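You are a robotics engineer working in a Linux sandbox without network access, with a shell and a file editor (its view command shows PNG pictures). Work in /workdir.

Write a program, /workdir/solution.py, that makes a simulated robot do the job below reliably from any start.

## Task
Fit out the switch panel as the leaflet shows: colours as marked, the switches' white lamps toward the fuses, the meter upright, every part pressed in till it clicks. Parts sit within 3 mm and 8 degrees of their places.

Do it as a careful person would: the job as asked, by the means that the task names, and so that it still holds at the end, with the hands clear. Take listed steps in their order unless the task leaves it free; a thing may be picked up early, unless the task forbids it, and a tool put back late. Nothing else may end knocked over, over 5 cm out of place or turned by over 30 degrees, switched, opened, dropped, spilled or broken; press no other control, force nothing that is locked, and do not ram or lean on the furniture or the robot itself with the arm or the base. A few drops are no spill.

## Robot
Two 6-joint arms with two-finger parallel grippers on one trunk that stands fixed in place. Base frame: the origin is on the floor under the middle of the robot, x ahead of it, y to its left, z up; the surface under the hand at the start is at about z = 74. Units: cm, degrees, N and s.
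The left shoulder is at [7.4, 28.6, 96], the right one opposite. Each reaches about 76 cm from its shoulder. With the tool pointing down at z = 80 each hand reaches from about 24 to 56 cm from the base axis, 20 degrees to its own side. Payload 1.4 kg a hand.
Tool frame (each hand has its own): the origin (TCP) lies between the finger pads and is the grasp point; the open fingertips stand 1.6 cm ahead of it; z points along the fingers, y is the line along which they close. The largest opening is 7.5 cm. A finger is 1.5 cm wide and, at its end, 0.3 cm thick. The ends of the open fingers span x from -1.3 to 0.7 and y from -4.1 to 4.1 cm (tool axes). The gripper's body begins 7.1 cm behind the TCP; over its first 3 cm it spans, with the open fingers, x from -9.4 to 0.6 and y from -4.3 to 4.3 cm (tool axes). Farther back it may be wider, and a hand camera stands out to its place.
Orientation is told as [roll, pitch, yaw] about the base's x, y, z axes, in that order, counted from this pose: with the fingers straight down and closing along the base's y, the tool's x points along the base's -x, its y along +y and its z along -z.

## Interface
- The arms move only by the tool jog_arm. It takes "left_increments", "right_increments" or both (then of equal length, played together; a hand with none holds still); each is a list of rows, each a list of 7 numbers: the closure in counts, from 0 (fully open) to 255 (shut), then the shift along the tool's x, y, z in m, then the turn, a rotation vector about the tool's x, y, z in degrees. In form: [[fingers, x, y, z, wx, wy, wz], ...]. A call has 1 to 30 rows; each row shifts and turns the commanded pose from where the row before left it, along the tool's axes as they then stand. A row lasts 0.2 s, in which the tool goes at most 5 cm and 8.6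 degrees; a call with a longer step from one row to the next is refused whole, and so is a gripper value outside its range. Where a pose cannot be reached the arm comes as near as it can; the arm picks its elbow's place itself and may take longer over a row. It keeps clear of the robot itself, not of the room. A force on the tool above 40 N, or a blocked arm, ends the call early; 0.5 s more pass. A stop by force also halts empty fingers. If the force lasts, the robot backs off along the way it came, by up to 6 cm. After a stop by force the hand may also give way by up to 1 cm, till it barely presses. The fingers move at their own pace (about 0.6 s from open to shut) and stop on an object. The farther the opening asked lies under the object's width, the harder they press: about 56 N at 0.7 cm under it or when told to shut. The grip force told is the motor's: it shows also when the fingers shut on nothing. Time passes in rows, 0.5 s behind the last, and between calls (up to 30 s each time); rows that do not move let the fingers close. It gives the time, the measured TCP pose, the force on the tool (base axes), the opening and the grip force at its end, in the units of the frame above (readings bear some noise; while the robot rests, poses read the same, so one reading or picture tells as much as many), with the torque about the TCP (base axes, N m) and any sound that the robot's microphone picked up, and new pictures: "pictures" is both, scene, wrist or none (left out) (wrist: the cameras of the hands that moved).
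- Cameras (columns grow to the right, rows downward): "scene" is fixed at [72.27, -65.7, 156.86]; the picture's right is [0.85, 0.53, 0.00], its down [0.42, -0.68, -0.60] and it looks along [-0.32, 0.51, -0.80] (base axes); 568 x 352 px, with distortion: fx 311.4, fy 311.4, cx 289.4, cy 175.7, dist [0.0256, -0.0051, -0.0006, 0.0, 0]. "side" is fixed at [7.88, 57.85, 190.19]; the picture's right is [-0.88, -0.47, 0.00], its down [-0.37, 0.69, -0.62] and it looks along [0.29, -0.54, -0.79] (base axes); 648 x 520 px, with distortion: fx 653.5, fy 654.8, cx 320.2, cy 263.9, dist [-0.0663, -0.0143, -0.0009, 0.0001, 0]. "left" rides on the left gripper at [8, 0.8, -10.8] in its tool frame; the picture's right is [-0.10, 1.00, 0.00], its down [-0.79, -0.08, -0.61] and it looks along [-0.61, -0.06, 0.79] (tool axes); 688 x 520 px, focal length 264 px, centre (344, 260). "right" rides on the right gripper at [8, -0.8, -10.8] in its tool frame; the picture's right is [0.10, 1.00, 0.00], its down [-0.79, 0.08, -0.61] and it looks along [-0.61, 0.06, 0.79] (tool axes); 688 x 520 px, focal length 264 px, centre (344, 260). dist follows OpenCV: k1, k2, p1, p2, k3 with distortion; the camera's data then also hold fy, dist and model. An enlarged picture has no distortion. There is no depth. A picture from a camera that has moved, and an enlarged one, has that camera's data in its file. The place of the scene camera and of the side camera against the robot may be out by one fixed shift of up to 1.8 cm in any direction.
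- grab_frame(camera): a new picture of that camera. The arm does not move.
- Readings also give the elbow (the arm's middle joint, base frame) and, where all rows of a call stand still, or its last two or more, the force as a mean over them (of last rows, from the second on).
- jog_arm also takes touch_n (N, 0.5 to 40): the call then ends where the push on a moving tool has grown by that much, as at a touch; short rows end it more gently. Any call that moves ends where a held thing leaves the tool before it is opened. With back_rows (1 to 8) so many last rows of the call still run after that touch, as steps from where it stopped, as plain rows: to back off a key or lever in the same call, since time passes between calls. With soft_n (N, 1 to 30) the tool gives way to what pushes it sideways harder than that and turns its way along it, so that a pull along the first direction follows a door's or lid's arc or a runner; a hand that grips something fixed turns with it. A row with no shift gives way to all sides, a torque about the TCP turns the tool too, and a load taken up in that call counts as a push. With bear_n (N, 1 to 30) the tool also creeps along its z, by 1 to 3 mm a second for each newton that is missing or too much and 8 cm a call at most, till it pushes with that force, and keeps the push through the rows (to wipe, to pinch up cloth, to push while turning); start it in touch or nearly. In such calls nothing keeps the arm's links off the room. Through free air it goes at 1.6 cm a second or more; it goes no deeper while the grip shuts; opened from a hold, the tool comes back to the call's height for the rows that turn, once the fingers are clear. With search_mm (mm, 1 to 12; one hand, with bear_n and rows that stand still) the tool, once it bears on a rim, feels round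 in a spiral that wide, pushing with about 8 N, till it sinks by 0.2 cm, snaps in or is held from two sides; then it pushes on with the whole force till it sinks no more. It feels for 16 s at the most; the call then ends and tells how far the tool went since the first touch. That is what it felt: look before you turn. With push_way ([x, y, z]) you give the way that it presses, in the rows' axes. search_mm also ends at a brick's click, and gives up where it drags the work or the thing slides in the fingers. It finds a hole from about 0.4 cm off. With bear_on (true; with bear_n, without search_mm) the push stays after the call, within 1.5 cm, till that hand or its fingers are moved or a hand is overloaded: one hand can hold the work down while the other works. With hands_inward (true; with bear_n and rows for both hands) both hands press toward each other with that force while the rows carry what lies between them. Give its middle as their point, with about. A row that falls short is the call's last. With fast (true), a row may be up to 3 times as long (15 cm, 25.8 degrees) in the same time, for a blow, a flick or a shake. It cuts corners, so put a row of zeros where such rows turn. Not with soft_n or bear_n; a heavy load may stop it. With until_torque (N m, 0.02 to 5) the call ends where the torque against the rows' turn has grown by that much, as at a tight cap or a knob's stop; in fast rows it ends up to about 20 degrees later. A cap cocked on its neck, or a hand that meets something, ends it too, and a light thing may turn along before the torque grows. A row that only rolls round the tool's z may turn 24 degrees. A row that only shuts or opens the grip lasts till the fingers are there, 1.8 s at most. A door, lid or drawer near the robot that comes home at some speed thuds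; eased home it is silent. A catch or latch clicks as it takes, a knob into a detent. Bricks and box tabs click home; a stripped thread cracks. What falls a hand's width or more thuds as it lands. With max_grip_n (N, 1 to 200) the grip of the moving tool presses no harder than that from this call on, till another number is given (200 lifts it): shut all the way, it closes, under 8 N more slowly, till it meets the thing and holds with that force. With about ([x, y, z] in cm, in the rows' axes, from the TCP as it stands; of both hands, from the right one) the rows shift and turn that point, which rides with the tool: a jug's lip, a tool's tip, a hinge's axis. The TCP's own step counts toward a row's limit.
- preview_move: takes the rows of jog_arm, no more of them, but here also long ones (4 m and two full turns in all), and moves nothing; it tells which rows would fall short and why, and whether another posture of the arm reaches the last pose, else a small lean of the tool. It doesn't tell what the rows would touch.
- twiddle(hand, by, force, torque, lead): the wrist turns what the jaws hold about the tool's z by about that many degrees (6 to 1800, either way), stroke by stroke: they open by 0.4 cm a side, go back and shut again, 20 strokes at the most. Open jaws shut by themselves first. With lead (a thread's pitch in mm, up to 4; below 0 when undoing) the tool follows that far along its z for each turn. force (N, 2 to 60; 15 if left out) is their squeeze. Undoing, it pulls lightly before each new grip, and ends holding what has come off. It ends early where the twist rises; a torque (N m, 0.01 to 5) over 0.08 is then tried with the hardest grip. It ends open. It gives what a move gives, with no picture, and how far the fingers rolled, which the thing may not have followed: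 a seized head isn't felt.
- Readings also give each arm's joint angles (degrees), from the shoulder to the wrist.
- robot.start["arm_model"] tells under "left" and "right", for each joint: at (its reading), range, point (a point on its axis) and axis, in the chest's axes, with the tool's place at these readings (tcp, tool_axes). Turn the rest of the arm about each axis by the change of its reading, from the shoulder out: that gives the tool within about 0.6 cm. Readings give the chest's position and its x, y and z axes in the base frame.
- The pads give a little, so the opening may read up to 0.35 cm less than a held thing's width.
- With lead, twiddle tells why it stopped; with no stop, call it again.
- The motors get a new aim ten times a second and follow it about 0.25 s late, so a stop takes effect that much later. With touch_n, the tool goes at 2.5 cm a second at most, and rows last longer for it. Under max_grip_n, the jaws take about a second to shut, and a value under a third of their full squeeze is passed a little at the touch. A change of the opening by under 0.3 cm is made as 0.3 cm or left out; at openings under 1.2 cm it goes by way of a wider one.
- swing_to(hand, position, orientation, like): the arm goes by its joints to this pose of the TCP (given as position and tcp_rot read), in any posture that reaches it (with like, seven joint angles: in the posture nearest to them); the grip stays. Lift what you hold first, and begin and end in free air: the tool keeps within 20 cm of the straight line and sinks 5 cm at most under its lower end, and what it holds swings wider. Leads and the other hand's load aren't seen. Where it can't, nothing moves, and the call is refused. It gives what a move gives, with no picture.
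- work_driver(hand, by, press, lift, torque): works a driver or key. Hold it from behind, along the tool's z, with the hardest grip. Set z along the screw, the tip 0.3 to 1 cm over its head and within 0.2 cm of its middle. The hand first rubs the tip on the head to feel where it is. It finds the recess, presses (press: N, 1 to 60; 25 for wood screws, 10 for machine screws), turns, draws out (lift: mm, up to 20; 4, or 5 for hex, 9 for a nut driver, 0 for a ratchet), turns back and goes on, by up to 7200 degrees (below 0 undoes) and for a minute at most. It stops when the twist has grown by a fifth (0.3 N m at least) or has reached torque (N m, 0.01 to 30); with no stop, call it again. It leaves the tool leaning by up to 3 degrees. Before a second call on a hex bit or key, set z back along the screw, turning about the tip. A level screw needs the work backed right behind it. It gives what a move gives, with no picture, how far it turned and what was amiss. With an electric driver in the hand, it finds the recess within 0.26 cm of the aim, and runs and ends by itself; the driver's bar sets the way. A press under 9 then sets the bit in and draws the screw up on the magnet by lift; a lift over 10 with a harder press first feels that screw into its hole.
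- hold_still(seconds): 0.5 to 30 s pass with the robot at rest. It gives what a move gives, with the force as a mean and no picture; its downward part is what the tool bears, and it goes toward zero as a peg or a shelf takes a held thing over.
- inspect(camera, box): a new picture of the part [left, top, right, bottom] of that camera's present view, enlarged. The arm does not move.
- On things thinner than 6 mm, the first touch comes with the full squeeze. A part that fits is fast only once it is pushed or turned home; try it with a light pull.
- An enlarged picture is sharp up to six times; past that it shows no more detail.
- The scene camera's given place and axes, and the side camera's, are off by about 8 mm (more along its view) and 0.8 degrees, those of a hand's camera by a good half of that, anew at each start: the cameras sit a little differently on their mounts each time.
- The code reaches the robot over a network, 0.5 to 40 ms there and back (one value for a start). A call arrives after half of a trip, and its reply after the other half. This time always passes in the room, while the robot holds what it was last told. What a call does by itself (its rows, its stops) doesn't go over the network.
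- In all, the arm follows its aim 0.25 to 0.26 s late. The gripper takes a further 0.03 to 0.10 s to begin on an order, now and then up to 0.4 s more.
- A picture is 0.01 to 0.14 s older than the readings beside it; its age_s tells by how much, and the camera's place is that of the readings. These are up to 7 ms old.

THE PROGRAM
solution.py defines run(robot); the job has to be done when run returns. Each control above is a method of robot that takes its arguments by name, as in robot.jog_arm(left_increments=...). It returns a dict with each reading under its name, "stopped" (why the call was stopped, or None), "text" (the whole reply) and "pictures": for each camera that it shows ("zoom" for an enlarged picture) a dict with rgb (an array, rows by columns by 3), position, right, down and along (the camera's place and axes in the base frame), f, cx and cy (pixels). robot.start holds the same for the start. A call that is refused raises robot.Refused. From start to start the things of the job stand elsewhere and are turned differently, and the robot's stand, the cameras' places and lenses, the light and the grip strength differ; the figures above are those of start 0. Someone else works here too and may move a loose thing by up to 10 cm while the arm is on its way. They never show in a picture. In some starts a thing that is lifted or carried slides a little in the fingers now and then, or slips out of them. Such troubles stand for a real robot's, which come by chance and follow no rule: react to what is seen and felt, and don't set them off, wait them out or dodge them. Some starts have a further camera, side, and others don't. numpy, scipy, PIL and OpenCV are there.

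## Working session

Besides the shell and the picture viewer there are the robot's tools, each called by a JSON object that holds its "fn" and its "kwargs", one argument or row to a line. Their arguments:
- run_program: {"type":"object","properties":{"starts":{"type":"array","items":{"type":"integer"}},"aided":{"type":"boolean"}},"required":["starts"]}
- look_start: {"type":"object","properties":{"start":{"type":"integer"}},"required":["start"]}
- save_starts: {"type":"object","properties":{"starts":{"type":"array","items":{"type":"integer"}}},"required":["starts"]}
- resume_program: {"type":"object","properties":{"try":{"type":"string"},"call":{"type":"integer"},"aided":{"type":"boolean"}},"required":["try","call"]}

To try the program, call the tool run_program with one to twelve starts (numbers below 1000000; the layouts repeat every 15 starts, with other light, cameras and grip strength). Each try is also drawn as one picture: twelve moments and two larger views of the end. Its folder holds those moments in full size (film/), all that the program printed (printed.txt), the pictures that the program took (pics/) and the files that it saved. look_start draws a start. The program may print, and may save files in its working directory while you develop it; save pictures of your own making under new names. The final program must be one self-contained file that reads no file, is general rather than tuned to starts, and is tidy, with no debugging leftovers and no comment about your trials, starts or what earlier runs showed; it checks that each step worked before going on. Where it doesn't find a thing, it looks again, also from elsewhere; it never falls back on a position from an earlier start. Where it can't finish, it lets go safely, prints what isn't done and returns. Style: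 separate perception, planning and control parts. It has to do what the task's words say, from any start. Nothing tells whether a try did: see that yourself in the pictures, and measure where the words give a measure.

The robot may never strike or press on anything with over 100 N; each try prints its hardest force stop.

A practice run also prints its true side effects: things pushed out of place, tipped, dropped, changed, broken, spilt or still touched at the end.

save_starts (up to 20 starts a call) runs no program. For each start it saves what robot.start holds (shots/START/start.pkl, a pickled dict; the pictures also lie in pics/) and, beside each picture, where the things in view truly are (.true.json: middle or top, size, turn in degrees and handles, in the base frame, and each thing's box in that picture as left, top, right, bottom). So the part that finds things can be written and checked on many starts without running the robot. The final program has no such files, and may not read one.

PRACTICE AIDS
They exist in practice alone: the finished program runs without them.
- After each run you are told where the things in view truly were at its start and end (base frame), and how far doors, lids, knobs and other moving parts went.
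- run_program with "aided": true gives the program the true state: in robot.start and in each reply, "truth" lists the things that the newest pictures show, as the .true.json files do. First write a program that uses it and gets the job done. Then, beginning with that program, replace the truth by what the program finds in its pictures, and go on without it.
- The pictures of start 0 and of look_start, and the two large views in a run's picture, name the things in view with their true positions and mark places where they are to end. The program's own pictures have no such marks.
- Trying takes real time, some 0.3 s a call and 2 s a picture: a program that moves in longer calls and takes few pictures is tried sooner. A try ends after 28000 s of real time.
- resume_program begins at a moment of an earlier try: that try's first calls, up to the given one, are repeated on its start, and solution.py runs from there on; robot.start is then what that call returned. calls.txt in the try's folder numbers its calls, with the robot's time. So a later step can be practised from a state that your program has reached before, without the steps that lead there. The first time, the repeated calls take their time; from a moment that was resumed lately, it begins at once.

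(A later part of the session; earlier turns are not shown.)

```bash
cd /workdir && cat src/h_control.py src/g4_touches.py
```

```text
# =============================================================================================
# Control: one arm
# =============================================================================================

FRICTION_LAG = np.array([0.35, 1.15, 0.45, 0.75, 0.55, 0.5])     # degrees a joint trails its aim
SAG = np.array([0, 0, 0.3, 0, 0, 0])                             # degrees it settles below its aim
SHAKE = 2 * FRICTION_LAG * [1, 1, -1, -1, 1, 1]
YIELD = np.array([0.01, 0.033, 0.033, 0.35, 0.4, 0.4])           # degrees a N m of a push, unread
NO_FORCE = np.zeros(3)
JABS = (31, 37, 43)                                              # N; a jab is too short to block the arm


class Setback(Exception):
    """A step did not work out."""


class Stop(Setback):
    """The robot has ended a move early."""


class Arm:
    """Drives one arm in joint space, and keeps track of what it has been told.

    The joints are soft: an aim beyond a contact is a force, and a shake frees them of friction.
    """

    def __init__(self, robot, hand, pair):
        self.robot, self.hand, self.pair = robot, hand, pair
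        self.chain = Chain(robot.start, hand)
        self.wood = WOOD
        self.closure = 0
        self.grip = None
        self.clicks = 0
        self.note(robot.start)
        self.aim = self.q

    def note(self, reply):
        self.reply = reply
        self.q = self.chain.read_joints(reply)
        self.opening = reply[self.hand + "_opening"]

    def order(self, control, **arguments):
        """Calls one of the robot's controls, and takes in its readings and sounds."""
        reply = control(**arguments)
        self.clicks += "snap" in reply["text"] or "click" in reply["text"]
        if self.hand + "_position" in reply:
            self.note(reply)
        return reply

    @property
    def tool(self):
        return self.chain.tool(self.q)

    def reset_aim(self):
        """Makes the last joint readings the robot's aim, whatever it was before."""
        self.aim = np.clip(self.q, JOINT_LOW - 1, JOINT_HIGH + 1)
        T = self.chain.nominal(self.aim)
        angles = Rotation.from_matrix(T[:3, :3] @ TOOL_DOWN).as_euler("xyz", degrees=True)
        try:
            self.order(self.robot.swing_to, hand=self.hand, position=T[:3, 3].tolist(),
                       orientation=angles.tolist(), like=list(self.reply[self.hand + "_joint angles"]))
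        except self.robot.Refused as refusal:
            print(f"The {self.hand} arm keeps its aim: {refusal}")

    def play(self, aims, **options):
        """Runs through joint aims, one a row."""
        if not np.all(np.isfinite(aims)):
            raise Setback("a pose is out of reach")
        for first in range(0, len(aims), 30):
            chunk = np.array(aims[first:first + 30])
            poses = self.chain.nominal(np.r_[[self.aim], chunk])
            rows = [[int(self.closure), *(step[3:] / 100).tolist(), *step[:3].tolist()]
                    for step in twist_of(inv(poses[:-1]) @ poses[1:])]
            reply = self.order(self.robot.jog_arm, **{self.hand + "_increments": rows}, **options)
            self.aim = chunk[-1]
            if reply["stopped"] or "out of reach" in reply["text"]:
                for arm in self.pair.values():
                    arm.note(reply)
                    arm.reset_aim()
                raise Stop(reply["stopped"] or "a pose is out of reach")

    def paced(self, waypoints, step):
        """Aims along straight legs in joint space, at most step cm and 2 step degrees apart."""
        if not np.all(np.isfinite(waypoints)):
            raise Setback("a pose is out of reach")
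        legs = zip([self.aim] + list(waypoints), waypoints)
        path = np.concatenate([[self.aim]] + [np.linspace(a, b, 61)[1:] for a, b in legs])
        poses = self.chain.nominal(path)
        moves = twist_of(inv(poses[:-1]) @ poses[1:])
        effort = np.r_[0, np.cumsum(np.maximum(np.linalg.norm(moves[:, :3], axis=1) / 2,
                                               np.linalg.norm(moves[:, 3:], axis=1)) / step + 1e-9)]
        count = int(effort[-1]) + 2
        weights = np.minimum(np.minimum(np.arange(count), np.arange(count)[::-1]) + 1, 2)
        marks = np.cumsum(weights) / weights.sum() * effort[-1]
        return list(np.stack([np.interp(marks, effort, joint) for joint in path.T], axis=1))

    def move(self, waypoints, settle=True, step=3.8):
        """Goes through joint angles in free air."""
        aims = self.paced([q - SAG for q in waypoints], step)
        self.play(aims + [aims[-1] + (-1) ** i * (1 - i / 12) * SHAKE for i in range(13 * settle)])

    def aim_for(self, T, force=NO_FORCE, point=None):
        """The aim at which the tool, standing at T, pushes with this force at a point."""
        q = self.chain.joints_for(T)
        load = torques(self.chain, q, T[:3, 3] if point is None else point, force)
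        return q + load * (1 / STIFFNESS + YIELD) - SAG

    def pushing_tool(self, force, point):
        """The tool's pose while it pushes so."""
        return self.chain.tool(self.q - YIELD * torques(self.chain, self.q, point, force))

    def glide(self, legs, shake=0.5, rest=6):
        """Goes slowly through pairs of an aim and a number of rows, under a shake that dies away."""
        aims = [self.aim]
        for aim, rows in legs:
            aims += list(np.linspace(aims[-1], aim, rows + 1)[1:])
        shakes = np.r_[np.full(len(aims) - 1, shake), np.linspace(shake, 0, rest + 1)[1:]]
        aims = aims[1:] + [aims[-1]] * rest
        self.play([aim + (-1) ** i * size * SHAKE for i, (aim, size) in enumerate(zip(aims, shakes))])

    def slide_to(self, T, force=NO_FORCE, point=None, pace=0.4):
        """Takes the tool along a straight line, and ends pushing with a force."""
        start = self.chain.tool(self.aim + SAG)
        change = np.r_[rotvec(T[:3, :3] @ start[:3, :3].T), T[:3, 3] - start[:3, 3]]
        rows = int(max(np.linalg.norm(change[3:]) / pace, np.linalg.norm(change[:3]) / 3)) + 3
        between = [about(start[:3, 3], nudge(change * k / rows)) @ start for k in range(1, rows)]
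        aims = [self.aim_for(tool) for tool in between]
        legs = [(aim, 1) for aim in aims if np.all(np.isfinite(aim))]
        self.glide(legs + [(self.aim_for(T), rows - len(legs)), (self.aim_for(T, force, point), 3)])

    def reach(self, T, tolerance=0.1, tries=2):
        """Slides the tool to a pose in free air, and makes up for what the readings say it misses."""
        self.slide_to(T)
        for _ in range(tries):
            miss = self.chain.joints_for(T) - self.q
            if np.linalg.norm(apply(self.tool, TIP) - apply(T, TIP)) < tolerance:
                break
            self.glide([(self.aim + 0.7 * np.clip(miss, -FRICTION_LAG, FRICTION_LAG), 2)], shake=0.8, rest=8)

    def bear_down(self, touch, point, travel):
        """Presses on a point that may sink so far: harder and harder till a click, at last in jabs."""
        clicks, top, force = self.clicks, point[2], 0

        def aim(force):
            return self.aim_for(shift(point) @ touch.stance, -force * EZ, point)

        for harder in [*np.linspace(0, touch.strength, 4)[1:], *JABS]:
            if self.clicks > clicks:
                break
            if not force:
                force = 3
                self.slide_to(shift(point) @ touch.stance, -force * EZ, point)
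            sunk = top - (self.pushing_tool(-force * EZ, point) @ inv(touch.stance))[2, 3]
            point, steady = np.r_[point[:2], top - np.clip(sunk, 0, travel)], min(harder, touch.strength)
            try:
                if steady > force:
                    self.glide([(aim(steady), 2 + int(steady - force) // 3)], shake=0.25, rest=3)
                force = steady
                if harder > steady and self.clicks == clicks:
                    jab = steady + (harder - steady) * np.array([0.6, 1, 1, 0.5, 0])
                    self.play([aim(push) for push in jab], fast=True)
            except Stop:
                force = 0
        self.glide([(aim(0), 3 + int(force / 4))], shake=0, rest=1)

    def set_opening(self, opening, **options):
        self.closure = round(255 * np.clip(1 - opening / WIDEST, 0, 1))
        self.play([self.aim] * 3, **options)

    def view(self, picture):
        lens = np.array([[picture["f"], 0, picture["cx"] - 0.5], [0, picture["f"], picture["cy"] - 0.5],
                         [0, 0, 1]])
        tool = self.tool
        return View(np.asarray(picture["rgb"]), lens, tool @ self.chain.mount, self.wood,
                    hand_blinds(tool, self.opening))

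    def framing(self):
        """The geometry of the camera's whole view from here, without taking a picture."""
        return self.view(self.robot.start["pictures"][self.hand])

    def look(self):
        return self.view(self.order(self.robot.grab_frame, camera=self.hand)["pictures"][self.hand])

    def look_at(self, points, border=8):
        """An enlarged view of these points."""
        whole = self.framing()
        pixels = np.clip(whole.project(points), 0, whole.size)
        middle = (pixels.min(axis=0) + pixels.max(axis=0)) / 2
        zoom = np.clip(np.min(whole.size / (np.ptp(pixels, axis=0) + 2 * border)), 1.05, 6)
        half = whole.size / zoom / 2
        middle = np.clip(middle, half, whole.size - half)
        box = np.r_[np.ceil(middle - half), np.floor(middle + half)].astype(int).tolist()
        return self.view(self.order(self.robot.inspect, camera=self.hand, box=box)["pictures"]["zoom"])
# =============================================================================================
# Planning: pressing and dragging with the shut fingers
# =============================================================================================

STIFFNESS = np.radians([80, 80, 80, 10, 10, 10.0])       # N m a degree, of each joint's motor
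MOST_BEND, MOST_BEND_IN_ALL = 9.0, 11.8                 # degrees; more counts as a blocked arm


class Touch:
    """A hand, the point that its fingertips touch, and the tool's pose from there.

    A drag has a way to go; a press has the strength that the arm can keep up in this stance.
    """

    def __init__(self, hand, point, stance, opening=0.0, way=None, strength=None, cost=0.0):
        self.hand, self.point, self.stance, self.opening = hand, point, stance, opening
        self.way, self.strength, self.cost = way, strength, cost


def stances(count, steepest, rolled):
    """Random poses of the hand in which its fingertips bear on the origin; level unless rolled."""
    yaws, leans, rolls = np.random.default_rng(0).uniform(0, [360, steepest, 360], (count, 3)).T
    rolls = rolls if rolled else 180 * (rolls > 180)
    R = (turn(EZ, yaws) @ turn(EY, leans) @ turn(EZ, rolls) @ pose(TOOL_DOWN))[:, :3, :3]
    weights = np.exp(-(R[:, 2] @ (FINGERTIP_CORNERS - TIP).T) / 0.06)
    lowest = weights @ FINGERTIP_CORNERS / weights.sum(axis=1, keepdims=True)
    return pose(R) @ shift(-lowest if rolled else -(lowest + TIP) / 2)


def torques(chain, q, point, force):
    """The joints' torques for a force with which the tool pushes at a point."""
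    return np.asarray(force, float) @ jacobian(chain.frames(q), point)[..., 3:, :] / 100


def top_of(kind, T):
    """Where a finger from above meets the part, over the middle of its main body."""
    middle = apply(T, (kind.shape if kind.flat else kind).solids[0].vertices.mean(axis=0))
    share = min(ray_entry(moved_planes(T, solid.planes), middle + 10 * EZ, middle[None])[0]
                for solid in kind.solids)
    return middle + 10 * (1 - share) * EZ


def gripping_stances(panel, bite):
    """Poses of the hand in which its jaws, closing along the panel, reach so far below the origin."""
    R = (pose(panel[:3, :3]) @ turn(EX, np.arange(-36, 43, 1.5))[:, None] @ turn(EZ, np.array([90, 270]))
         @ pose(TOOL_DOWN)).reshape(-1, 4, 4) @ shift(bite / 2 * EZ - TIP)
    return shift(np.outer(-bite - apply(R, FINGERTIP_CORNERS)[..., 2].min(axis=1), EZ)) @ R


def pressing_touch(chains, scene, kind):
    """The way to press a part home in which the arm is strongest and least apt to slip, or None."""
    point, bodies = top_of(kind, scene.panel @ scene.fitted[kind]), scene.bodies(without=kind)
    if kind.bite:
        choices, opening = gripping_stances(scene.panel, kind.bite), np.ptp(kind.corners[:, 0]) + 2 * JAW_ROOM
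    else:
        choices, opening = stances(4000, 42, rolled=False), kind.hollow
    along = np.abs(choices[:, :3, 0] @ scene.panel[:3, 0]) * (kind.plug[1] < 1.5)
    best, lowest = None, np.inf
    for chain in chains:
        q = chain.joints_for(shift(point) @ choices)
        bends = np.abs(torques(chain, q, point, -EZ)) / STIFFNESS
        strengths = np.minimum(MOST_BEND / bends.max(axis=1),
                               MOST_BEND_IN_ALL / np.linalg.norm(bends, axis=1))
        costs = np.where(joint_margin(q) > 4, 150 / strengths + along ** 2, np.inf)
        kept = np.argsort(costs)[:300]
        openings = np.full(len(kept), opening)
        costs = costs[kept] + sum(tool_costs(chain, bodies, shift(place) @ choices[kept], openings, 4)
                                  for place in (point + EZ, top_of(kind, scene.panel @ kind.seat))) / 2
        if costs.min() < lowest:
            k, lowest = kept[costs.argmin()], costs.min()
            best = Touch(chain.hand, point, choices[k], opening, strength=min(strengths[k], 30))
    return best


def dragging_ways(chains, bodies, kind, start):
    """The free straight ways to drag a part, the first being none, and the cost of gripping it after each."""
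    point, feet = top_of(kind, start), np.array([chain.base[:3, 3] for chain in chains])
    ways = np.array([[0, 0, 0]] + [length * rot(angle * EZ) @ EX for length in (2.5, 5, 8, 12, 17)
                                   for angle in range(0, 360, 15)])
    rim = np.c_[apply(start, kind.corners), np.zeros(len(kind.corners))]
    gaps = gap_to(bodies, carried(shift(np.linspace(0, ways, 20)), rim))
    free = np.all(gaps >= np.minimum(0.8, gaps[0] - 0.05), axis=0)
    ways = ways[free & (point[0] + ways[:, 0] > min(point[0] - 1, 30))]
    grasps = AskewGrasps(kind, start, lambda tools: np.arange(len(tools)) < 1500)
    picks = np.hstack([pick_costs(chain, bodies, kind, grasps, shift(ways) @ start) for chain in chains])
    distances = np.linalg.norm((point + ways)[:, None, :2] - feet[:, :2], axis=2).min(axis=1)
    costs = np.minimum(np.sort(picks, axis=1)[:, :4].T, 9 + 0.2 * np.maximum(distances - 58, 0)).mean(axis=0)
    return ways, costs + 0.06 * np.linalg.norm(ways, axis=1)


def dragging_touch(chains, scene, kind, doubts=()):
    """A way to drag a part over the table by its top toward where it can be gripped, or None."""
    start, bodies = scene.loose[kind], scene.bodies(without=kind)
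    if foot_of(kind, start) > TABLE + 0.7:
        return None
    point = top_of(kind, start)
    ways, costs = dragging_ways(chains, bodies, kind, start)
    tippiness = 2 * (point[2] - TABLE) / np.sort(kind.shape.high - kind.shape.low)[1]
    costs += tippiness + 4 * CARRY_COST
    choices, options, best = stances(12000, 66, rolled=True), [], None
    if kind.flat:       # shut fingertips in line with the blades could wedge between them
        choices = choices[np.abs(choices[:, :3, 1] @ start[:3, 0]) < 0.85]
    for chain in chains:
        tools = shift(point) @ choices
        first = (tool_costs(chain, bodies, tools, np.zeros(len(tools)), margin=1)
                 + blind_costs(chain, bodies, tools, point)
                 + doubt_costs(chain, kind, doubts, inv(start) @ tools))
        usable = np.argsort(first)[:min(np.isfinite(first).sum(), 600)]
        options.append((chain, usable[::len(usable) // 100 + 1], first))
    for k in np.argsort(costs):
        if costs[k] > costs[0] - 0.5 or costs[k] + 2 > cost_of(best):
            break
        path = shift(point + np.linspace(0, ways[k], int(np.linalg.norm(ways[k]) / 2) + 2))
        for chain, usable, first in options:
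            tools = (path[:, None] @ choices[usable]).reshape(-1, 4, 4)
            along = tool_costs(chain, bodies, tools, np.zeros(len(tools)), margin=1).reshape(len(path), -1)
            risks = np.maximum(along.max(axis=0), first[usable])
            best = cheapest([best] + [Touch(chain.hand, point, choices[n], way=ways[k], cost=costs[k] + risk)
                                      for n, risk in zip(usable, risks)])
    return best


def next_move(chains, scene, kind, doubts=(), staged=False):
    """The least risky carry or drag that takes a loose part on toward its place, or None."""
    best = next_transfer(chains, scene, kind, doubts, staged)
    for plan, least_cost in ((fetching_transfer, 4.5), (dragging_touch, 7.5)):
        if cost_of(best) > least_cost:
            best = cheapest([best, plan(chains, scene, kind, doubts)])
    return best


def neighbours(scene, kind):
    """The other loose parts that lie close to this one, the nearest first."""
    skin = np.c_[apply(scene.loose[kind], kind.skin), np.zeros(len(kind.skin))]
    gaps = {other: gap_to([Body(T, other.hull, other.corners)], skin, far=16)
            for other, T in scene.loose.items() if other is not kind}
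    return sorted((other for other in gaps if gaps[other] < 16), key=gaps.get)


def in_the_way(chains, scene, kind, cost):
    """A neighbour that is worth moving first, as the part is so costly to take; or None."""
    movable = [other for other in neighbours(scene, kind)[:3]
               if cost_of(next_move(chains, scene, other, staged=True)) < cost]
    for count in range(len(movable)):
        if cost_of(next_move(chains, scene.without(movable[:count + 1]), kind)) < cost - 2:
            return movable[count]
    return None


def shut_in(chains, scene, kind):
    """Whether a loose part lies so close to the panel that the parts before it would bar the way to it."""
    if kind not in scene.loose:
        return False
    x, y, _ = apply(inv(scene.panel) @ scene.loose[kind], kind.shape.centre)
    if abs(x) > 24 or y < -9:
        return False
    later = cost_of(next_move(chains, scene.by_turn_of(kind), kind))
    return later > 4.5 and later > cost_of(next_move(chains, scene, kind, staged=True)) + 1
```

```bash
cd /workdir && cat src/g3_transfers.py src/g2_grasps.py
```

```text
# =============================================================================================
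# Planning: from where a part lies to its place, by way of the table where one grasp won't do
# =============================================================================================

CARRY_COST = 0.8        # that of one more carry, however easy
COVER_SLANT = 7         # degrees by which the cover may lean on its way in, to be within reach
SIGNS = np.array([[1, 1], [1, -1], [-1, 1], [-1, -1]])


class Scene:
    """What is known of the bench: the panel, the parts in it and beside it, and the other things."""

    def __init__(self):
        self.panel = None
        self.loose = {}         # kind: pose
        self.fitted = {}        # kind: pose in the panel's frame
        self.lost = {}          # kind: the place where it was last
        self.others = {}        # shape: pose
        self.surveyed = False

    def bodies(self, without=None):
        """The obstacles. Till the survey is done, all the bench counts, and more of it far out."""
        if not self.surveyed:
            far = 66 if self.panel is None else self.panel[0, 3] + 14
            return [Body.box([20, -90, 0], [99, 90, TABLE + 6]),
                    Body.box([far, -90, 0], [99, 90, TABLE + 29])]
        return self.known_bodies(without)

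    def furniture(self, shapes):
        poses = {PANEL: self.panel, **self.others}
        return [Body(poses[shape], solid.planes, solid.vertices)
                for shape in shapes if shape in poses for solid in shape.solids]

    def part_bodies(self, without=None):
        parts = {**self.loose, **{kind: self.panel @ T for kind, T in self.fitted.items()}}
        return [Body(T, kind.hull, kind.corners) for kind, T in parts.items() if kind is not without]

    def known_bodies(self, without=None):
        return self.furniture({PANEL, LEAFLET, WOODEN_BLOCK} - {without}) + self.part_bodies(without)

    def blinds(self, without=None):
        return [body.planes for body in self.known_bodies(without)]

    def part_blinds(self):
        return [body.planes for body in self.part_bodies()]

    def print_blinds(self):
        """The leaflet, and the coloured marks on the panel: they are not to be taken for parts."""
        return ([body.planes for body in self.furniture([LEAFLET])]
                + [moved_planes(self.panel, prism.planes) for prism in PANEL.prisms if prism.colour in TINTS])

    def without(self, kinds):
        """The scene with these loose parts gone."""
        other = copy.copy(self)
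        other.loose = {kind: T for kind, T in self.loose.items() if kind not in kinds}
        return other

    def tops(self):
        """The level tops, besides the table, on which a part may lie: height and body."""
        things = [(PANEL, self.panel)] + [item for item in self.others.items() if item[0] is WOODEN_BLOCK]
        return [(T[2, 3] + shape.solids[0].top, moved_planes(T, shape.solids[0].planes))
                for shape, T in things]

    def by_turn_of(self, kind):
        """The scene as it will be when the parts before this one are in the panel."""
        earlier = PARTS[:PARTS.index(kind)]
        later = self.without(earlier)
        later.fitted = {other: other.seat for other in earlier}
        return later


class Transfer:
    """One carry: the hand, its pose on the part, and the part's pose before and after.

    Its purpose is to "fit" the part, to "turn" it over or round, or only to "fetch" it nearer.
    Its cost counts the risks of the whole way beyond those from the best place on the table.
    """

    def __init__(self, purpose, hand, grasps, number, start, goal, cost):
        self.purpose, self.hand, self.start, self.goal, self.cost = purpose, hand, start, goal, cost
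        self.grasp = grasps.poses[number]
        self.width, self.opening = grasps.widths[number], grasps.openings[number]


def tilt_of(tool):
    return angle_between(tool[..., :3, 2], -EZ)


def tool_costs(chain, bodies, tools, openings, margin=2.0, least=0.01):
    """The cost of having the tool at each pose with each of its openings; inf if impossible."""
    room, costs = Room(chain, bodies, WIDEST), np.full(len(tools), np.inf)
    q = chain.joints_for(tools)
    spare = joint_margin(q)
    reached = np.nonzero(spare > margin)[0]
    for chunk in np.array_split(reached, len(reached) // 300 + 1) if len(reached) else ():
        hand = carried(tools[chunk], hand_balls(openings[chunk]).reshape(len(chunk), -1, 4))
        height = height_of(hand)
        gap = np.minimum(gap_to(bodies, hand, far=0.8), room.arm_gap(chain.frames(q[chunk])) - 1)
        posture = (ramp(spare[chunk], 25, 2) + 1.5 * ramp(spare[chunk], 9, 1) ** 2
                   + 0.5 * (tilt_of(tools[chunk]) / 45) ** 2)
        crowding = cramped(np.minimum(height, gap)) + 2.5 * ramp(gap, 0.8, 0) ** 2
        costs[chunk] = np.where(np.minimum(height, gap) > least, crowding + posture, np.inf)
    return costs


def hold_costs(chain, bodies, grasps, poses, **options):
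    """For each pose of the part and each grasp, the cost of holding it so."""
    balls = carried(grasps.poses, hand_balls(grasps.openings))
    costs = np.full((len(poses), len(balls)), np.inf)
    place, grasp = np.nonzero([(balls[..., :3] @ T[2, :3] + T[2, 3] - balls[..., 3]).min(axis=1) > TABLE - 0.2
                               for T in poses])
    costs[place, grasp] = tool_costs(chain, bodies, poses[place] @ grasps.poses[grasp],
                                     np.c_[grasps.openings, grasps.widths][grasp], **options)
    return costs


def blind_costs(chain, bodies, tools, point):
    """The cost of the camera not seeing a point from these poses of the tool."""
    eyes = apply(tools, chain.mount[:3, 3])
    return 1.5 * np.any([ray_entry(body.planes, point, eyes) < 1 for body in bodies], axis=0)


def doubt_costs(chain, kind, doubts, grasps):
    """The cost of having the tool at these poses on a part, for being like tries that failed."""
    costs = np.zeros(len(grasps))
    for hand, grasp in doubts:
        if hand == chain.hand:
            traces = np.einsum("gij,tij->gt", grasps[:, :3, :3], (kind.turns @ grasp)[:, :3, :3])
            costs += 1.2 * ramp(traces.max(axis=1), 2.7, 2.95)
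    return costs


def pick_costs(chain, bodies, kind, grasps, poses, margin=2.0):
    """For each pose of the part and each grasp, the cost of picking it up so."""
    costs = hold_costs(chain, bodies, grasps, poses, margin=margin) + grasps.costs
    for row, T in zip(costs, poses):
        possible, middle = np.isfinite(row), apply(T, kind.shape.centre)
        row[possible] += blind_costs(chain, bodies, T @ grasps.poses[possible], middle + 0.2 * EZ)
    return costs


def insertion_costs(chain, bodies, kind, grasps, mouth):
    """For each grasp, the cost of putting the part into its place with it."""
    def costs(poses, **options):
        return hold_costs(chain, bodies, grasps, mouth @ np.array(poses), **options)

    plain = costs([shift(1.5 * EZ), HELD], margin=5).sum(axis=0)
    if kind.over:
        slanted = [shift(height * EZ) @ turn(EX, COVER_SLANT) for height in (1.5, -0.6)]
        plain = np.minimum(plain, costs(slanted, margin=5).sum(axis=0) + 0.5)
    tilted = np.sort(costs([Entry(kind, signs).swept for signs in SIGNS]), axis=0)[:2]
    eye_heights = apply(grasps.poses, chain.mount[:3, 3])[:, 2]
    off_centre = np.abs(apply(grasps.poses, TIP)[:, 0])
    return (plain + np.minimum(tilted, 6).mean(axis=0) + 2 * ramp(eye_heights, 1, -3)
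            + 2.5 * ramp(off_centre, 2.5, 8))


def free_spots(chains, bodies, radius):
    """Places to set a part down: one before each arm, and one between them."""
    feet = [chain.base[:3, 3] for chain in chains]
    offsets = np.array(list(itertools.product(range(-9, 17), range(-14, 15), [0])), float)
    spots = []
    for foot in [*feet, np.mean(feet, axis=0)]:
        places = np.array([foot[0] + 31, 0.9 * foot[1], TABLE]) + offsets
        space = gap_to(bodies, np.c_[places + 0.4 * EZ, np.full(len(places), radius)][:, None])
        best = np.argmax(space - 0.2 * np.linalg.norm(offsets, axis=1) - 99 * (space < 1))
        if space[best] >= 1:
            spots.append(places[best])
    return spots


def next_transfer(chains, scene, kind, doubts=(), staged=False):
    """The first carry of the cheapest way to the part's place, or None if there is no way.

    A part with a mark goes in only from an upright stand, where the mark was in plain sight.
    doubts are the hands, and their poses on the part, of earlier tries that failed. A staged way
    leads by a free spot on the table in any case.
    """
    grasps, bodies, mouth = Grasps.of(kind), scene.bodies(without=kind), scene.panel @ kind.mouth
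    starts = scene.loose[kind] @ kind.turns
    stages = np.array([shift(spot) @ turn(EZ, yaw) @ rest
                       for spot in free_spots(chains, bodies, kind.shape.radius)
                       for rest in kind.steady for yaw in range(0, 360, 18)]).reshape(-1, 4, 4)
    puts = np.concatenate([hold_costs(chain, bodies, grasps, stages) for chain in chains], axis=1)
    firsts = np.concatenate([pick_costs(chain, bodies, kind, grasps, starts) for chain in chains], axis=1)
    takes = np.r_[firsts, puts + np.tile(grasps.costs, len(chains))] + CARRY_COST
    takes += np.concatenate([doubt_costs(chain, kind, doubts, grasps.poses) for chain in chains])
    direct = takes + np.concatenate([insertion_costs(chain, bodies, kind, grasps, mouth) for chain in chains])
    if kind.marked:
        direct[np.r_[starts, stages][:, 2, 2] < 0.9] = np.inf
    if staged:
        direct[:len(starts)] = np.inf
    remaining = direct[len(starts):].min(axis=1)
    for _ in range(3):
        onward = puts + remaining[:, None]
        totals = np.minimum(direct, takes + onward.min(axis=0, initial=np.inf))
        remaining = totals[len(starts):].min(axis=1)
    start, way = np.unravel_index(totals[:len(starts)].argmin(), firsts.shape)
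    if not np.isfinite(totals[start, way]):
        return None
    final = direct[start, way] == totals[start, way]
    arm, number = divmod(way, len(grasps.poses))
    return Transfer("fit" if final else "turn", chains[arm].hand, grasps, number, starts[start],
                    mouth if final else stages[onward[:, way].argmin()],
                    totals[start, way] - remaining.min(initial=totals[start, way]))


def fetching_transfer(chains, scene, kind, doubts=()):
    """A carry that only brings the part to a free spot, or None."""
    start, bodies = scene.loose[kind], scene.bodies(without=kind)
    foot = np.r_[apply(start, kind.shape.centre)[:2], foot_of(kind, start)]
    goals = np.array([shift(spot) @ turn(EZ, yaw) @ shift(-foot) @ start for yaw in range(0, 360, 20)
                      for spot in free_spots(chains, bodies, kind.shape.radius + 1)
                      if np.linalg.norm(spot - foot) > 4]).reshape(-1, 4, 4)
    transfers = []
    for chain in chains if len(goals) else ():
        grasps = AskewGrasps(kind, start, lambda tools: joint_margin(chain.joints_for(tools)) > 1)
        costs = (pick_costs(chain, bodies, kind, grasps, start[None], margin=1)[0]
                 + doubt_costs(chain, kind, doubts, grasps.poses))
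        for k in np.argsort(costs)[:5]:
            openings = np.full(len(goals), grasps.openings[k])
            totals = costs[k] + tool_costs(chain, bodies, goals @ grasps.poses[k], openings)
            transfers.append(Transfer("fetch", chain.hand, grasps, k, start, goals[totals.argmin()],
                                      totals.min() + 3 * CARRY_COST))
    return cheapest(transfers)


def cost_of(move):
    return move.cost if move else np.inf


def cheapest(moves):
    return min((move for move in moves if np.isfinite(cost_of(move))), key=cost_of, default=None)


class Grip:
    """A part in a hand: its pose in the tool's frame, and the opening that lets it go."""

    def __init__(self, kind, T, width, opening):
        self.kind, self.pose, self.width, self.opening = kind, T, width, opening

    def tools(self, part_poses):
        return part_poses @ inv(self.pose)

    def costs(self, chain, bodies, part_poses):
        """The cost of holding the part at each of these poses; a slight brush is allowed for."""
        openings = np.tile([self.width, self.opening], (len(part_poses), 1))
        return tool_costs(chain, bodies, self.tools(part_poses), openings, margin=1, least=-0.2)


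def resting_goal(chains, chain, scene, grip, wanted=None):
    """Where to set down a part as it now sits in the hand: as wanted if that can be done."""
    kind, bodies = grip.kind, scene.bodies()
    spots = free_spots(chains, bodies, kind.shape.radius)
    goals = np.array([shift(spot) @ turn(EZ, yaw) @ rest
                      for rest in kind.rests for spot in spots for yaw in range(0, 360, 18)])
    costs = 3 + np.repeat(3 * (np.arange(len(kind.rests)) >= len(kind.steady)), len(spots) * 20)
    if wanted is not None:
        goals, costs = np.r_[[wanted], goals], np.r_[0, costs - (goals[:, 2, :3] @ wanted[2, :3] > 0.99)]
    tips = np.array([0, 6, -6, 14, -14, 25, -25])
    tools = grip.tools(goals)
    goals = np.concatenate([tools @ about(TIP, turn(EY, tip)) @ grip.pose for tip in tips])
    lowest = np.minimum(apply(goals, kind.corners)[..., 2].min(axis=1) - TABLE,
                        height_of(carried(grip.tools(goals), hand_balls(grip.width))))
    goals = shift(np.outer(-lowest, EZ)) @ goals
    drops = apply(goals, kind.corners)[..., 2].min(axis=1) - TABLE
    costs = np.add.outer(np.abs(tips) / 6, costs).ravel() + 4 * drops + grip.costs(chain, bodies, goals)
    return goals[np.argmin(costs)] if np.isfinite(costs.min(initial=np.inf)) else None


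class Entry:
    """A way into a hole or over the rail, in the frame of its mouth.

    The part is tilted so that one corner leads; that corner is set down inside the hole and swept
    into the hole's own corner, and there the part is righted and lowered.
    """

    def __init__(self, kind, signs, slant=np.eye(4), depth=0.75):
        way = np.r_[signs, 0.0]
        lead = np.array([0.5, 0.2] if kind.over else [0.22, 0.22])
        slopes = np.minimum(np.degrees(lead / kind.plug), 9) * signs
        self.tilt = about(way * [*kind.plug / 2, 0], pose(rot([-slopes[1], slopes[0], 0])))
        self.way = -way if kind.over else way
        self.first = shift(-self.way * [*np.minimum(kind.plug / 2, 0.3), 0]) @ self.tilt
        self.swept = shift(0.15 * self.way - (lead[0] + 0.03) * EZ) @ self.tilt
        self.slant, self.last = slant, slant @ shift(-depth * EZ)


def entries(chain, bodies, grip, mouth):
    """The possible ways in for a part as it sits in the hand, the easiest first."""
    kind = grip.kind
    slants = [np.eye(4)] + [turn(axis, angle) for axis in (EX, EY) for angle in (-3, 3)]
    slants += [turn(EX, COVER_SLANT)] * kind.over
    ends = list(itertools.product(slants, (0.75, 0.6, 0.45)))
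    costs = grip.costs(chain, bodies, np.array([mouth @ slant @ shift(-depth * EZ) for slant, depth in ends]))
    costs += [0.3 * (slant is not slants[0]) + 0.75 - depth for slant, depth in ends]
    ways = [Entry(kind, signs, *ends[np.argmin(costs)]) for signs in SIGNS]
    costs = costs.min() + grip.costs(chain, bodies, np.array([mouth @ way.swept for way in ways]))
    return [ways[k] for k in np.argsort(costs) if np.isfinite(costs[k])]
# =============================================================================================
# Planning: grasps
# =============================================================================================

PAD = Prism("black", [[0.6, -0.3], [0.6, 1.58], [-0.48, 1.58], [-1.87, -0.3]], 0, 1).planes[:4]
PAD_DOUBT = np.array([0.25, 0.25, 0.45, 0.25])      # how far beyond each edge it may catch a flange
JAW_ROOM = 0.6          # how far each finger stands off a part before it is gripped
HELD = turn(EX, -3) @ shift(-0.75 * EZ)     # a part's pose in its hole by the time it is let go


def profile(kind, axis):
    """Cells that cover the part as seen along an axis, and where it begins and ends at each."""
    shape = kind.shape
    lines = [[0.0] if along else np.linspace(low, high, 2 * int(max((high - low) / 0.13, 12)) + 1)[1::2]
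             for along, low, high in zip(axis, shape.low, shape.high)]
    cells = np.array(list(itertools.product(*lines)))
    low, high = (side * 1e4 * (1 - np.min([ray_entry(solid.planes, side * 1e4 * axis, cells)
                                           for solid in kind.solids], axis=0)) for side in (-1, 1))
    area = np.prod([line[1] - line[0] for line in lines if len(line) > 1])
    inside = np.isfinite(low)
    return cells[inside], low[inside], high[inside], area


def pinches(kind, axis):
    """For each way of turning the hand about the axis: tool poses on the part, widths and flaws."""
    cells, low, high, area = profile(kind, axis)
    lines = [[0.0] if along else np.linspace(first - 0.3, last + 0.3, 15)
             for along, first, last in zip(axis, kind.shape.low, kind.shape.high)]
    tips = np.array(list(itertools.product(*lines)))
    for side, angle in itertools.product((1, -1), np.arange(0, 360, 6 if kind.shape.radius > 2.7 else 3)):
        R = rot(angle * axis) @ align(EY, side * axis)
        normals = R[:, ::2] @ PAD[:, :2].T
        edges = tips @ normals - PAD[:, :2] @ TIP[::2] - PAD[:, 3]
        outside = (cells @ normals).T[:, None].astype(np.float32) - edges.T[..., None].astype(np.float32)
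        width = np.where(np.all(outside < PAD_DOUBT[:, None, None], axis=0), high - low, 0).max(axis=1)
        touched = (outside.max(axis=0) < -0.06) & (high - low > width[:, None] - 0.03)
        count = touched.sum(axis=1)
        good = count * area > 0.1
        touched, count = touched[good], count[good, None]
        middle = touched @ (cells + np.outer(low + high, axis) / 2) / count
        poses = pose(R, tips[good] + np.outer(middle @ axis, axis) - R @ TIP)
        flaws = (1.5 * ramp(np.sqrt(count[:, 0] * area), 0.9, 0.3)
                 + 0.1 * np.linalg.norm(middle - kind.shape.centre, axis=1))
        for stretch in np.unique(np.round(middle[:, 0] / 5)):
            chosen = np.round(middle[:, 0] / 5) == stretch
            yield poses[chosen], width[good][chosen], flaws[chosen]


class Grasps:
    """The useful grasps of a kind of part: the tool's pose on it, the width, the opening, a cost."""

    known = {}

    def __init__(self, kind):
        floors = np.array([T[2] for T in kind.rests + [shift(PANEL_HEIGHT * EZ) @ kind.mouth @ HELD,
                                                      shift(-0.25 * EZ) @ HELD]])
        pairs = [(i, j) for i in range(len(kind.rests)) for j in [*range(len(kind.steady)), -1]]
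        rows = []
        for axis in kind.jaws:
            opening = (kind.shape.high - kind.shape.low) @ axis + 2 * JAW_ROOM
            balls = hand_balls(opening)
            for poses, widths, flaws in pinches(kind, axis):
                placed = carried(poses, balls)
                heights = placed[..., :3] @ floors[:, :3].T + floors[:, 3] - placed[..., 3:]
                heights[:, np.linalg.norm(balls[:, :3] - TIP, axis=1) > 6, -1] = np.inf
                heights = heights.min(axis=1)
                costs = np.where(heights > 0.02, cramped(heights), np.inf)
                costs[:, -1] += costs[:, -2]
                totals = np.array([flaws + costs[:, i] + costs[:, j] for i, j in pairs])
                for k in set(totals.argmin(axis=1)[np.isfinite(totals.min(axis=1))]):
                    rows.append((poses[k], widths[k], opening, flaws[k]))
        self.poses, self.widths, self.openings, self.costs = map(np.array, zip(*rows))

    @classmethod
    def of(cls, kind):
        key = kind.shape.vertices.tobytes()
        if key not in cls.known:
            cls.known[key] = cls(kind)
        return cls.known[key]


def cramped(gap):
    """The cost of leaving only this gap."""
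    return np.maximum(0.4 - gap, 0) + 4 * np.maximum(-gap, 0)


class AskewGrasps:
    """Like Grasps, but at random angles to a part as it lies: enough to fetch it from a bad place."""

    def __init__(self, kind, start, usable):
        random = np.random.default_rng(0)
        inside = random.uniform(kind.shape.low, kind.shape.high, (1200, 3))
        speck = np.prod(kind.shape.high - kind.shape.low) / len(inside)
        filled = np.any([depth_in(solid.planes, inside) > 0 for solid in kind.solids], axis=0)
        inside = apply(start, inside[filled])
        cant = np.interp(np.ptp(inside[:, 2]), [0.5, 2.4], [3, 18])
        yaws, cants, leans = random.uniform([0, -cant, -54], [360, cant, 38], (60000, 3)).T
        tools = (shift(random.choice(inside, len(yaws))) @ turn(EZ, yaws) @ turn(EX, cants) @ turn(EY, -leans)
                 @ pose(TOOL_DOWN) @ shift(0.6 * EZ - TIP))
        across = np.abs(tools[:, :3, 1] @ start[:3, :3])
        spans = (kind.shape.high - kind.shape.low)[across.argmax(axis=1)]
        skews = np.degrees(np.arccos(across.max(axis=1))) / (50 if kind.flat else 38)
        kept = np.nonzero((spans < 5.5) & (skews < 1) & usable(tools))[0][:4000]
        tools, spans, skews = tools[kept], spans[kept], skews[kept]

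        def between(grown):
            local = apply(inv(tools), inside)
            covered = (local[..., ::2] @ PAD[:3, :2].T + PAD[:3, 3]).max(axis=-1) < grown
            return (covered, np.where(covered, local[..., 1], 9).min(axis=1),
                    np.where(covered, local[..., 1], -9).max(axis=1))

        _, low, high = between(0.4)
        openings = np.clip(high - low + 2 * JAW_ROOM, 0, WIDEST)
        tools = tools @ shift(np.outer(low + high, EY) / 2)
        lowest = carried(tools, hand_balls(openings)) @ [0, 0, 1, -1] - foot_of(kind, start)
        tools = shift(np.outer(np.maximum(0.08 - lowest.min(axis=-1), 0), EZ)) @ tools
        covered, low, high = between(-0.08)
        areas = covered.sum(axis=1) * speck / spans
        middles = covered @ inside / np.maximum(covered.sum(axis=1), 1)[:, None]
        offs = np.linalg.norm((middles - apply(start, kind.shape.centre))[:, :2], axis=1) / kind.shape.radius
        costs = 1.5 * ramp(np.sqrt(areas), 0.9, 0.3) + 2 * skews ** 2 + 1.5 * offs
        good = (areas > 0.15) & (high - low > 0.75 * spans) & (high - low < openings - JAW_ROOM)
        self.poses, self.widths = inv(start) @ tools[good], spans[good]
        self.openings, self.costs = openings[good], costs[good]
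```

```bash
cd /workdir && ls runs/032_start53/pics | wc -l && ls runs/032_start53/pics | grep png | tr '\n' ' ' | head -c 6000; cat mont.py
```

```text
530
000_left.png 000_right.png 000_scene.png 000_side.png 007_left.png 008_zoom.png 010_zoom.png 014_right.png 015_zoom.png 016_zoom.png 018_right.png 024_left.png 025_zoom.png 026_zoom.png 030_zoom.png 031_zoom.png 034_zoom.png 035_zoom.png 038_zoom.png 039_zoom.png 043_zoom.png 044_zoom.png 047_zoom.png 048_zoom.png 051_zoom.png 054_zoom.png 057_zoom.png 061_zoom.png 067_right.png 068_zoom.png 069_zoom.png 073_zoom.png 076_zoom.png 080_zoom.png 084_zoom.png 087_zoom.png 091_zoom.png 093_zoom.png 097_zoom.png 1003_zoom.png 1009_zoom.png 1013_zoom.png 1016_zoom.png 101_zoom.png 1020_zoom.png 1021_zoom.png 1030_zoom.png 1034_zoom.png 1045_zoom.png 1051_zoom.png 1054_zoom.png 1057_zoom.png 105_left.png 1061_zoom.png 1062_zoom.png 1069_zoom.png 1073_zoom.png 107_left.png 1082_zoom.png 1087_zoom.png 1091_zoom.png 1094_zoom.png 1098_zoom.png 1103_zoom.png 1109_zoom.png 1113_zoom.png 1116_zoom.png 111_right.png 1120_zoom.png 1121_zoom.png 1132_zoom.png 1136_zoom.png 113_right.png 117_right.png 118_zoom.png 119_zoom.png 120_zoom.png 121_zoom.png 122_zoom.png 123_zoom.png 125_zoom.png 126_zoom.png 127_zoom.png 128_zoom.png 129_zoom.png 132_right.png 133_zoom.png 134_zoom.png 135_zoom.png 140_left.png 141_zoom.png 143_left.png 144_zoom.png 145_zoom.png 148_zoom.png 154_zoom.png 157_zoom.png 161_zoom.png 165_zoom.png 171_zoom.png 176_zoom.png 180_zoom.png 184_zoom.png 189_zoom.png 190_zoom.png 196_zoom.png 202_zoom.png 206_zoom.png 218_zoom.png 223_zoom.png 226_zoom.png 228_zoom.png 232_zoom.png 235_zoom.png 241_zoom.png 246_zoom.png 249_zoom.png 254_zoom.png 258_zoom.png 259_zoom.png 264_zoom.png 269_zoom.png 273_zoom.png 284_zoom.png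 288_zoom.png 292_zoom.png 297_zoom.png 301_zoom.png 306_zoom.png 310_zoom.png 315_zoom.png 319_zoom.png 323_zoom.png 324_zoom.png 331_zoom.png 333_zoom.png 335_zoom.png 340_zoom.png 344_zoom.png 355_zoom.png 359_zoom.png 364_zoom.png 369_zoom.png 373_zoom.png 377_zoom.png 382_zoom.png 386_zoom.png 390_zoom.png 394_zoom.png 398_zoom.png 402_zoom.png 403_zoom.png 408_zoom.png 413_zoom.png 417_zoom.png 441_zoom.png 448_zoom.png 450_zoom.png 453_zoom.png 457_zoom.png 462_zoom.png 468_zoom.png 472_right.png 474_zoom.png 475_zoom.png 479_zoom.png 483_zoom.png 486_zoom.png 490_zoom.png 493_zoom.png 498_zoom.png 502_zoom.png 505_zoom.png 508_zoom.png 514_zoom.png 520_zoom.png 521_zoom.png 525_zoom.png 529_zoom.png 532_zoom.png 536_zoom.png 537_zoom.png 547_zoom.png 549_zoom.png 551_zoom.png 555_zoom.png 573_zoom.png 575_zoom.png 577_zoom.png 581_zoom.png 601_zoom.png 603_zoom.png 605_zoom.png 608_zoom.png 612_zoom.png 635_zoom.png 637_zoom.png 639_zoom.png 643_zoom.png 661_zoom.png 663_zoom.png 666_zoom.png 670_zoom.png 687_zoom.png 691_zoom.png 714_zoom.png 719_zoom.png 723_zoom.png 726_zoom.png 730_zoom.png 735_zoom.png 740_zoom.png 745_zoom.png 748_zoom.png 752_zoom.png 753_zoom.png 762_zoom.png 768_zoom.png 779_zoom.png 784_zoom.png 788_zoom.png 791_zoom.png 794_zoom.png 798_zoom.png 803_zoom.png 808_zoom.png 812_zoom.png 815_zoom.png 819_zoom.png 820_zoom.png 830_zoom.png 834_zoom.png 846_zoom.png 851_zoom.png 854_zoom.png 857_zoom.png 862_zoom.png 869_zoom.png 875_zoom.png 879_zoom.png 882_zoom.png 886_zoom.png 887_zoom.png 895_zoom.png 899_zoom.png 912_zoom.png 918_zoom.png 920_zoom.png 923_zoom.png 927_zoom.png 932_zoom.png 938_zoom.png 942_zoom.png 944_zoom.png 947_zoom.png 952_zoom.png 953_zoom.png 960_zoom.png 964_zoom.png 977_zoom.png 983_zoom.png 988_zoom.png 990_zoom.png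 993_zoom.png 998_zoom.png import sys,cv2,numpy as np
def mont(ims,cols=2,w=None):
    if w: ims=[cv2.resize(i,(w,int(i.shape[0]*w/i.shape[1])),interpolation=cv2.INTER_AREA if w<i.shape[1] else cv2.INTER_CUBIC) for i in ims]
    H=max(i.shape[0] for i in ims); W=max(i.shape[1] for i in ims)
    rows=(len(ims)+cols-1)//cols
    o=np.zeros((rows*H,cols*W,3),np.uint8)
    for k,i in enumerate(ims):
        o[k//cols*H:k//cols*H+i.shape[0],k%cols*W:k%cols*W+i.shape[1]]=i
    return o
if __name__=='__main__':
    out=sys.argv[1]; cols=int(sys.argv[2]); w=int(sys.argv[3])
    ims=[]
    for f in sys.argv[4:]:
        i=cv2.imread(f)
        cv2.putText(i,f.split('/')[-1][:-4],(3,18),0,0.6,(0,255,255),2)
        ims.append(i)
    cv2.imwrite(out,mont(ims,cols,w or None))
```

```bash
cd /workdir && P=runs/032_start53/pics && python3 mont.py /tmp/m.png 4 480 $P/{514,520,521,525,529,532,536,537,547,549,551,555,573,575,601,687}_zoom.png; sed -n 495,545p runs/032_start53/calls.txt | awk '{printf "%s %s %s; ", $1,$2,$4}'
```

```text
495 1261.7 jog_arm; 496 1261.7 inspect; 497 1265.8 jog_arm; 498 1270.3 jog_arm; 499 1271.1 swing_to; 500 1271.1 inspect; 501 1274.3 jog_arm; 502 1277.2 jog_arm; 503 1278.9 jog_arm; 504 1280.9 jog_arm; 505 1282.8 jog_arm; 506 1284.3 jog_arm; 507 1285.5 jog_arm; 508 1286.2 swing_to; 509 1287.0 swing_to; 510 1289.9 jog_arm; 511 1292.8 jog_arm; 512 1294.0 jog_arm; 513 1294.7 swing_to; 514 1295.4 swing_to; 515 1296.7 jog_arm; 516 1300.3 jog_arm; 517 1300.3 inspect; 518 1308.5 jog_arm; 519 1308.5 inspect; 520 1317.1 jog_arm; 521 1317.1 inspect; 522 1319.5 jog_arm; 523 1324.0 jog_arm; 524 1324.7 swing_to; 525 1324.8 inspect; 526 1327.9 jog_arm; 527 1330.5 jog_arm; 528 1333.0 jog_arm; 529 1335.9 jog_arm; 530 1337.6 jog_arm; 531 1339.6 jog_arm; 532 1341.5 jog_arm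; 533 1343.0 jog_arm; 534 1344.2 jog_arm; 535 1344.9 swing_to; 536 1345.6 swing_to; 537 1348.6 jog_arm; 538 1351.5 jog_arm; 539 1352.6 jog_arm; 540 1353.3 swing_to; 541 1354.1 swing_to; 542 1355.4 jog_arm; 543 1359.0 jog_arm; 544 1359.0 inspect; 545 1367.0 jog_arm; 
```

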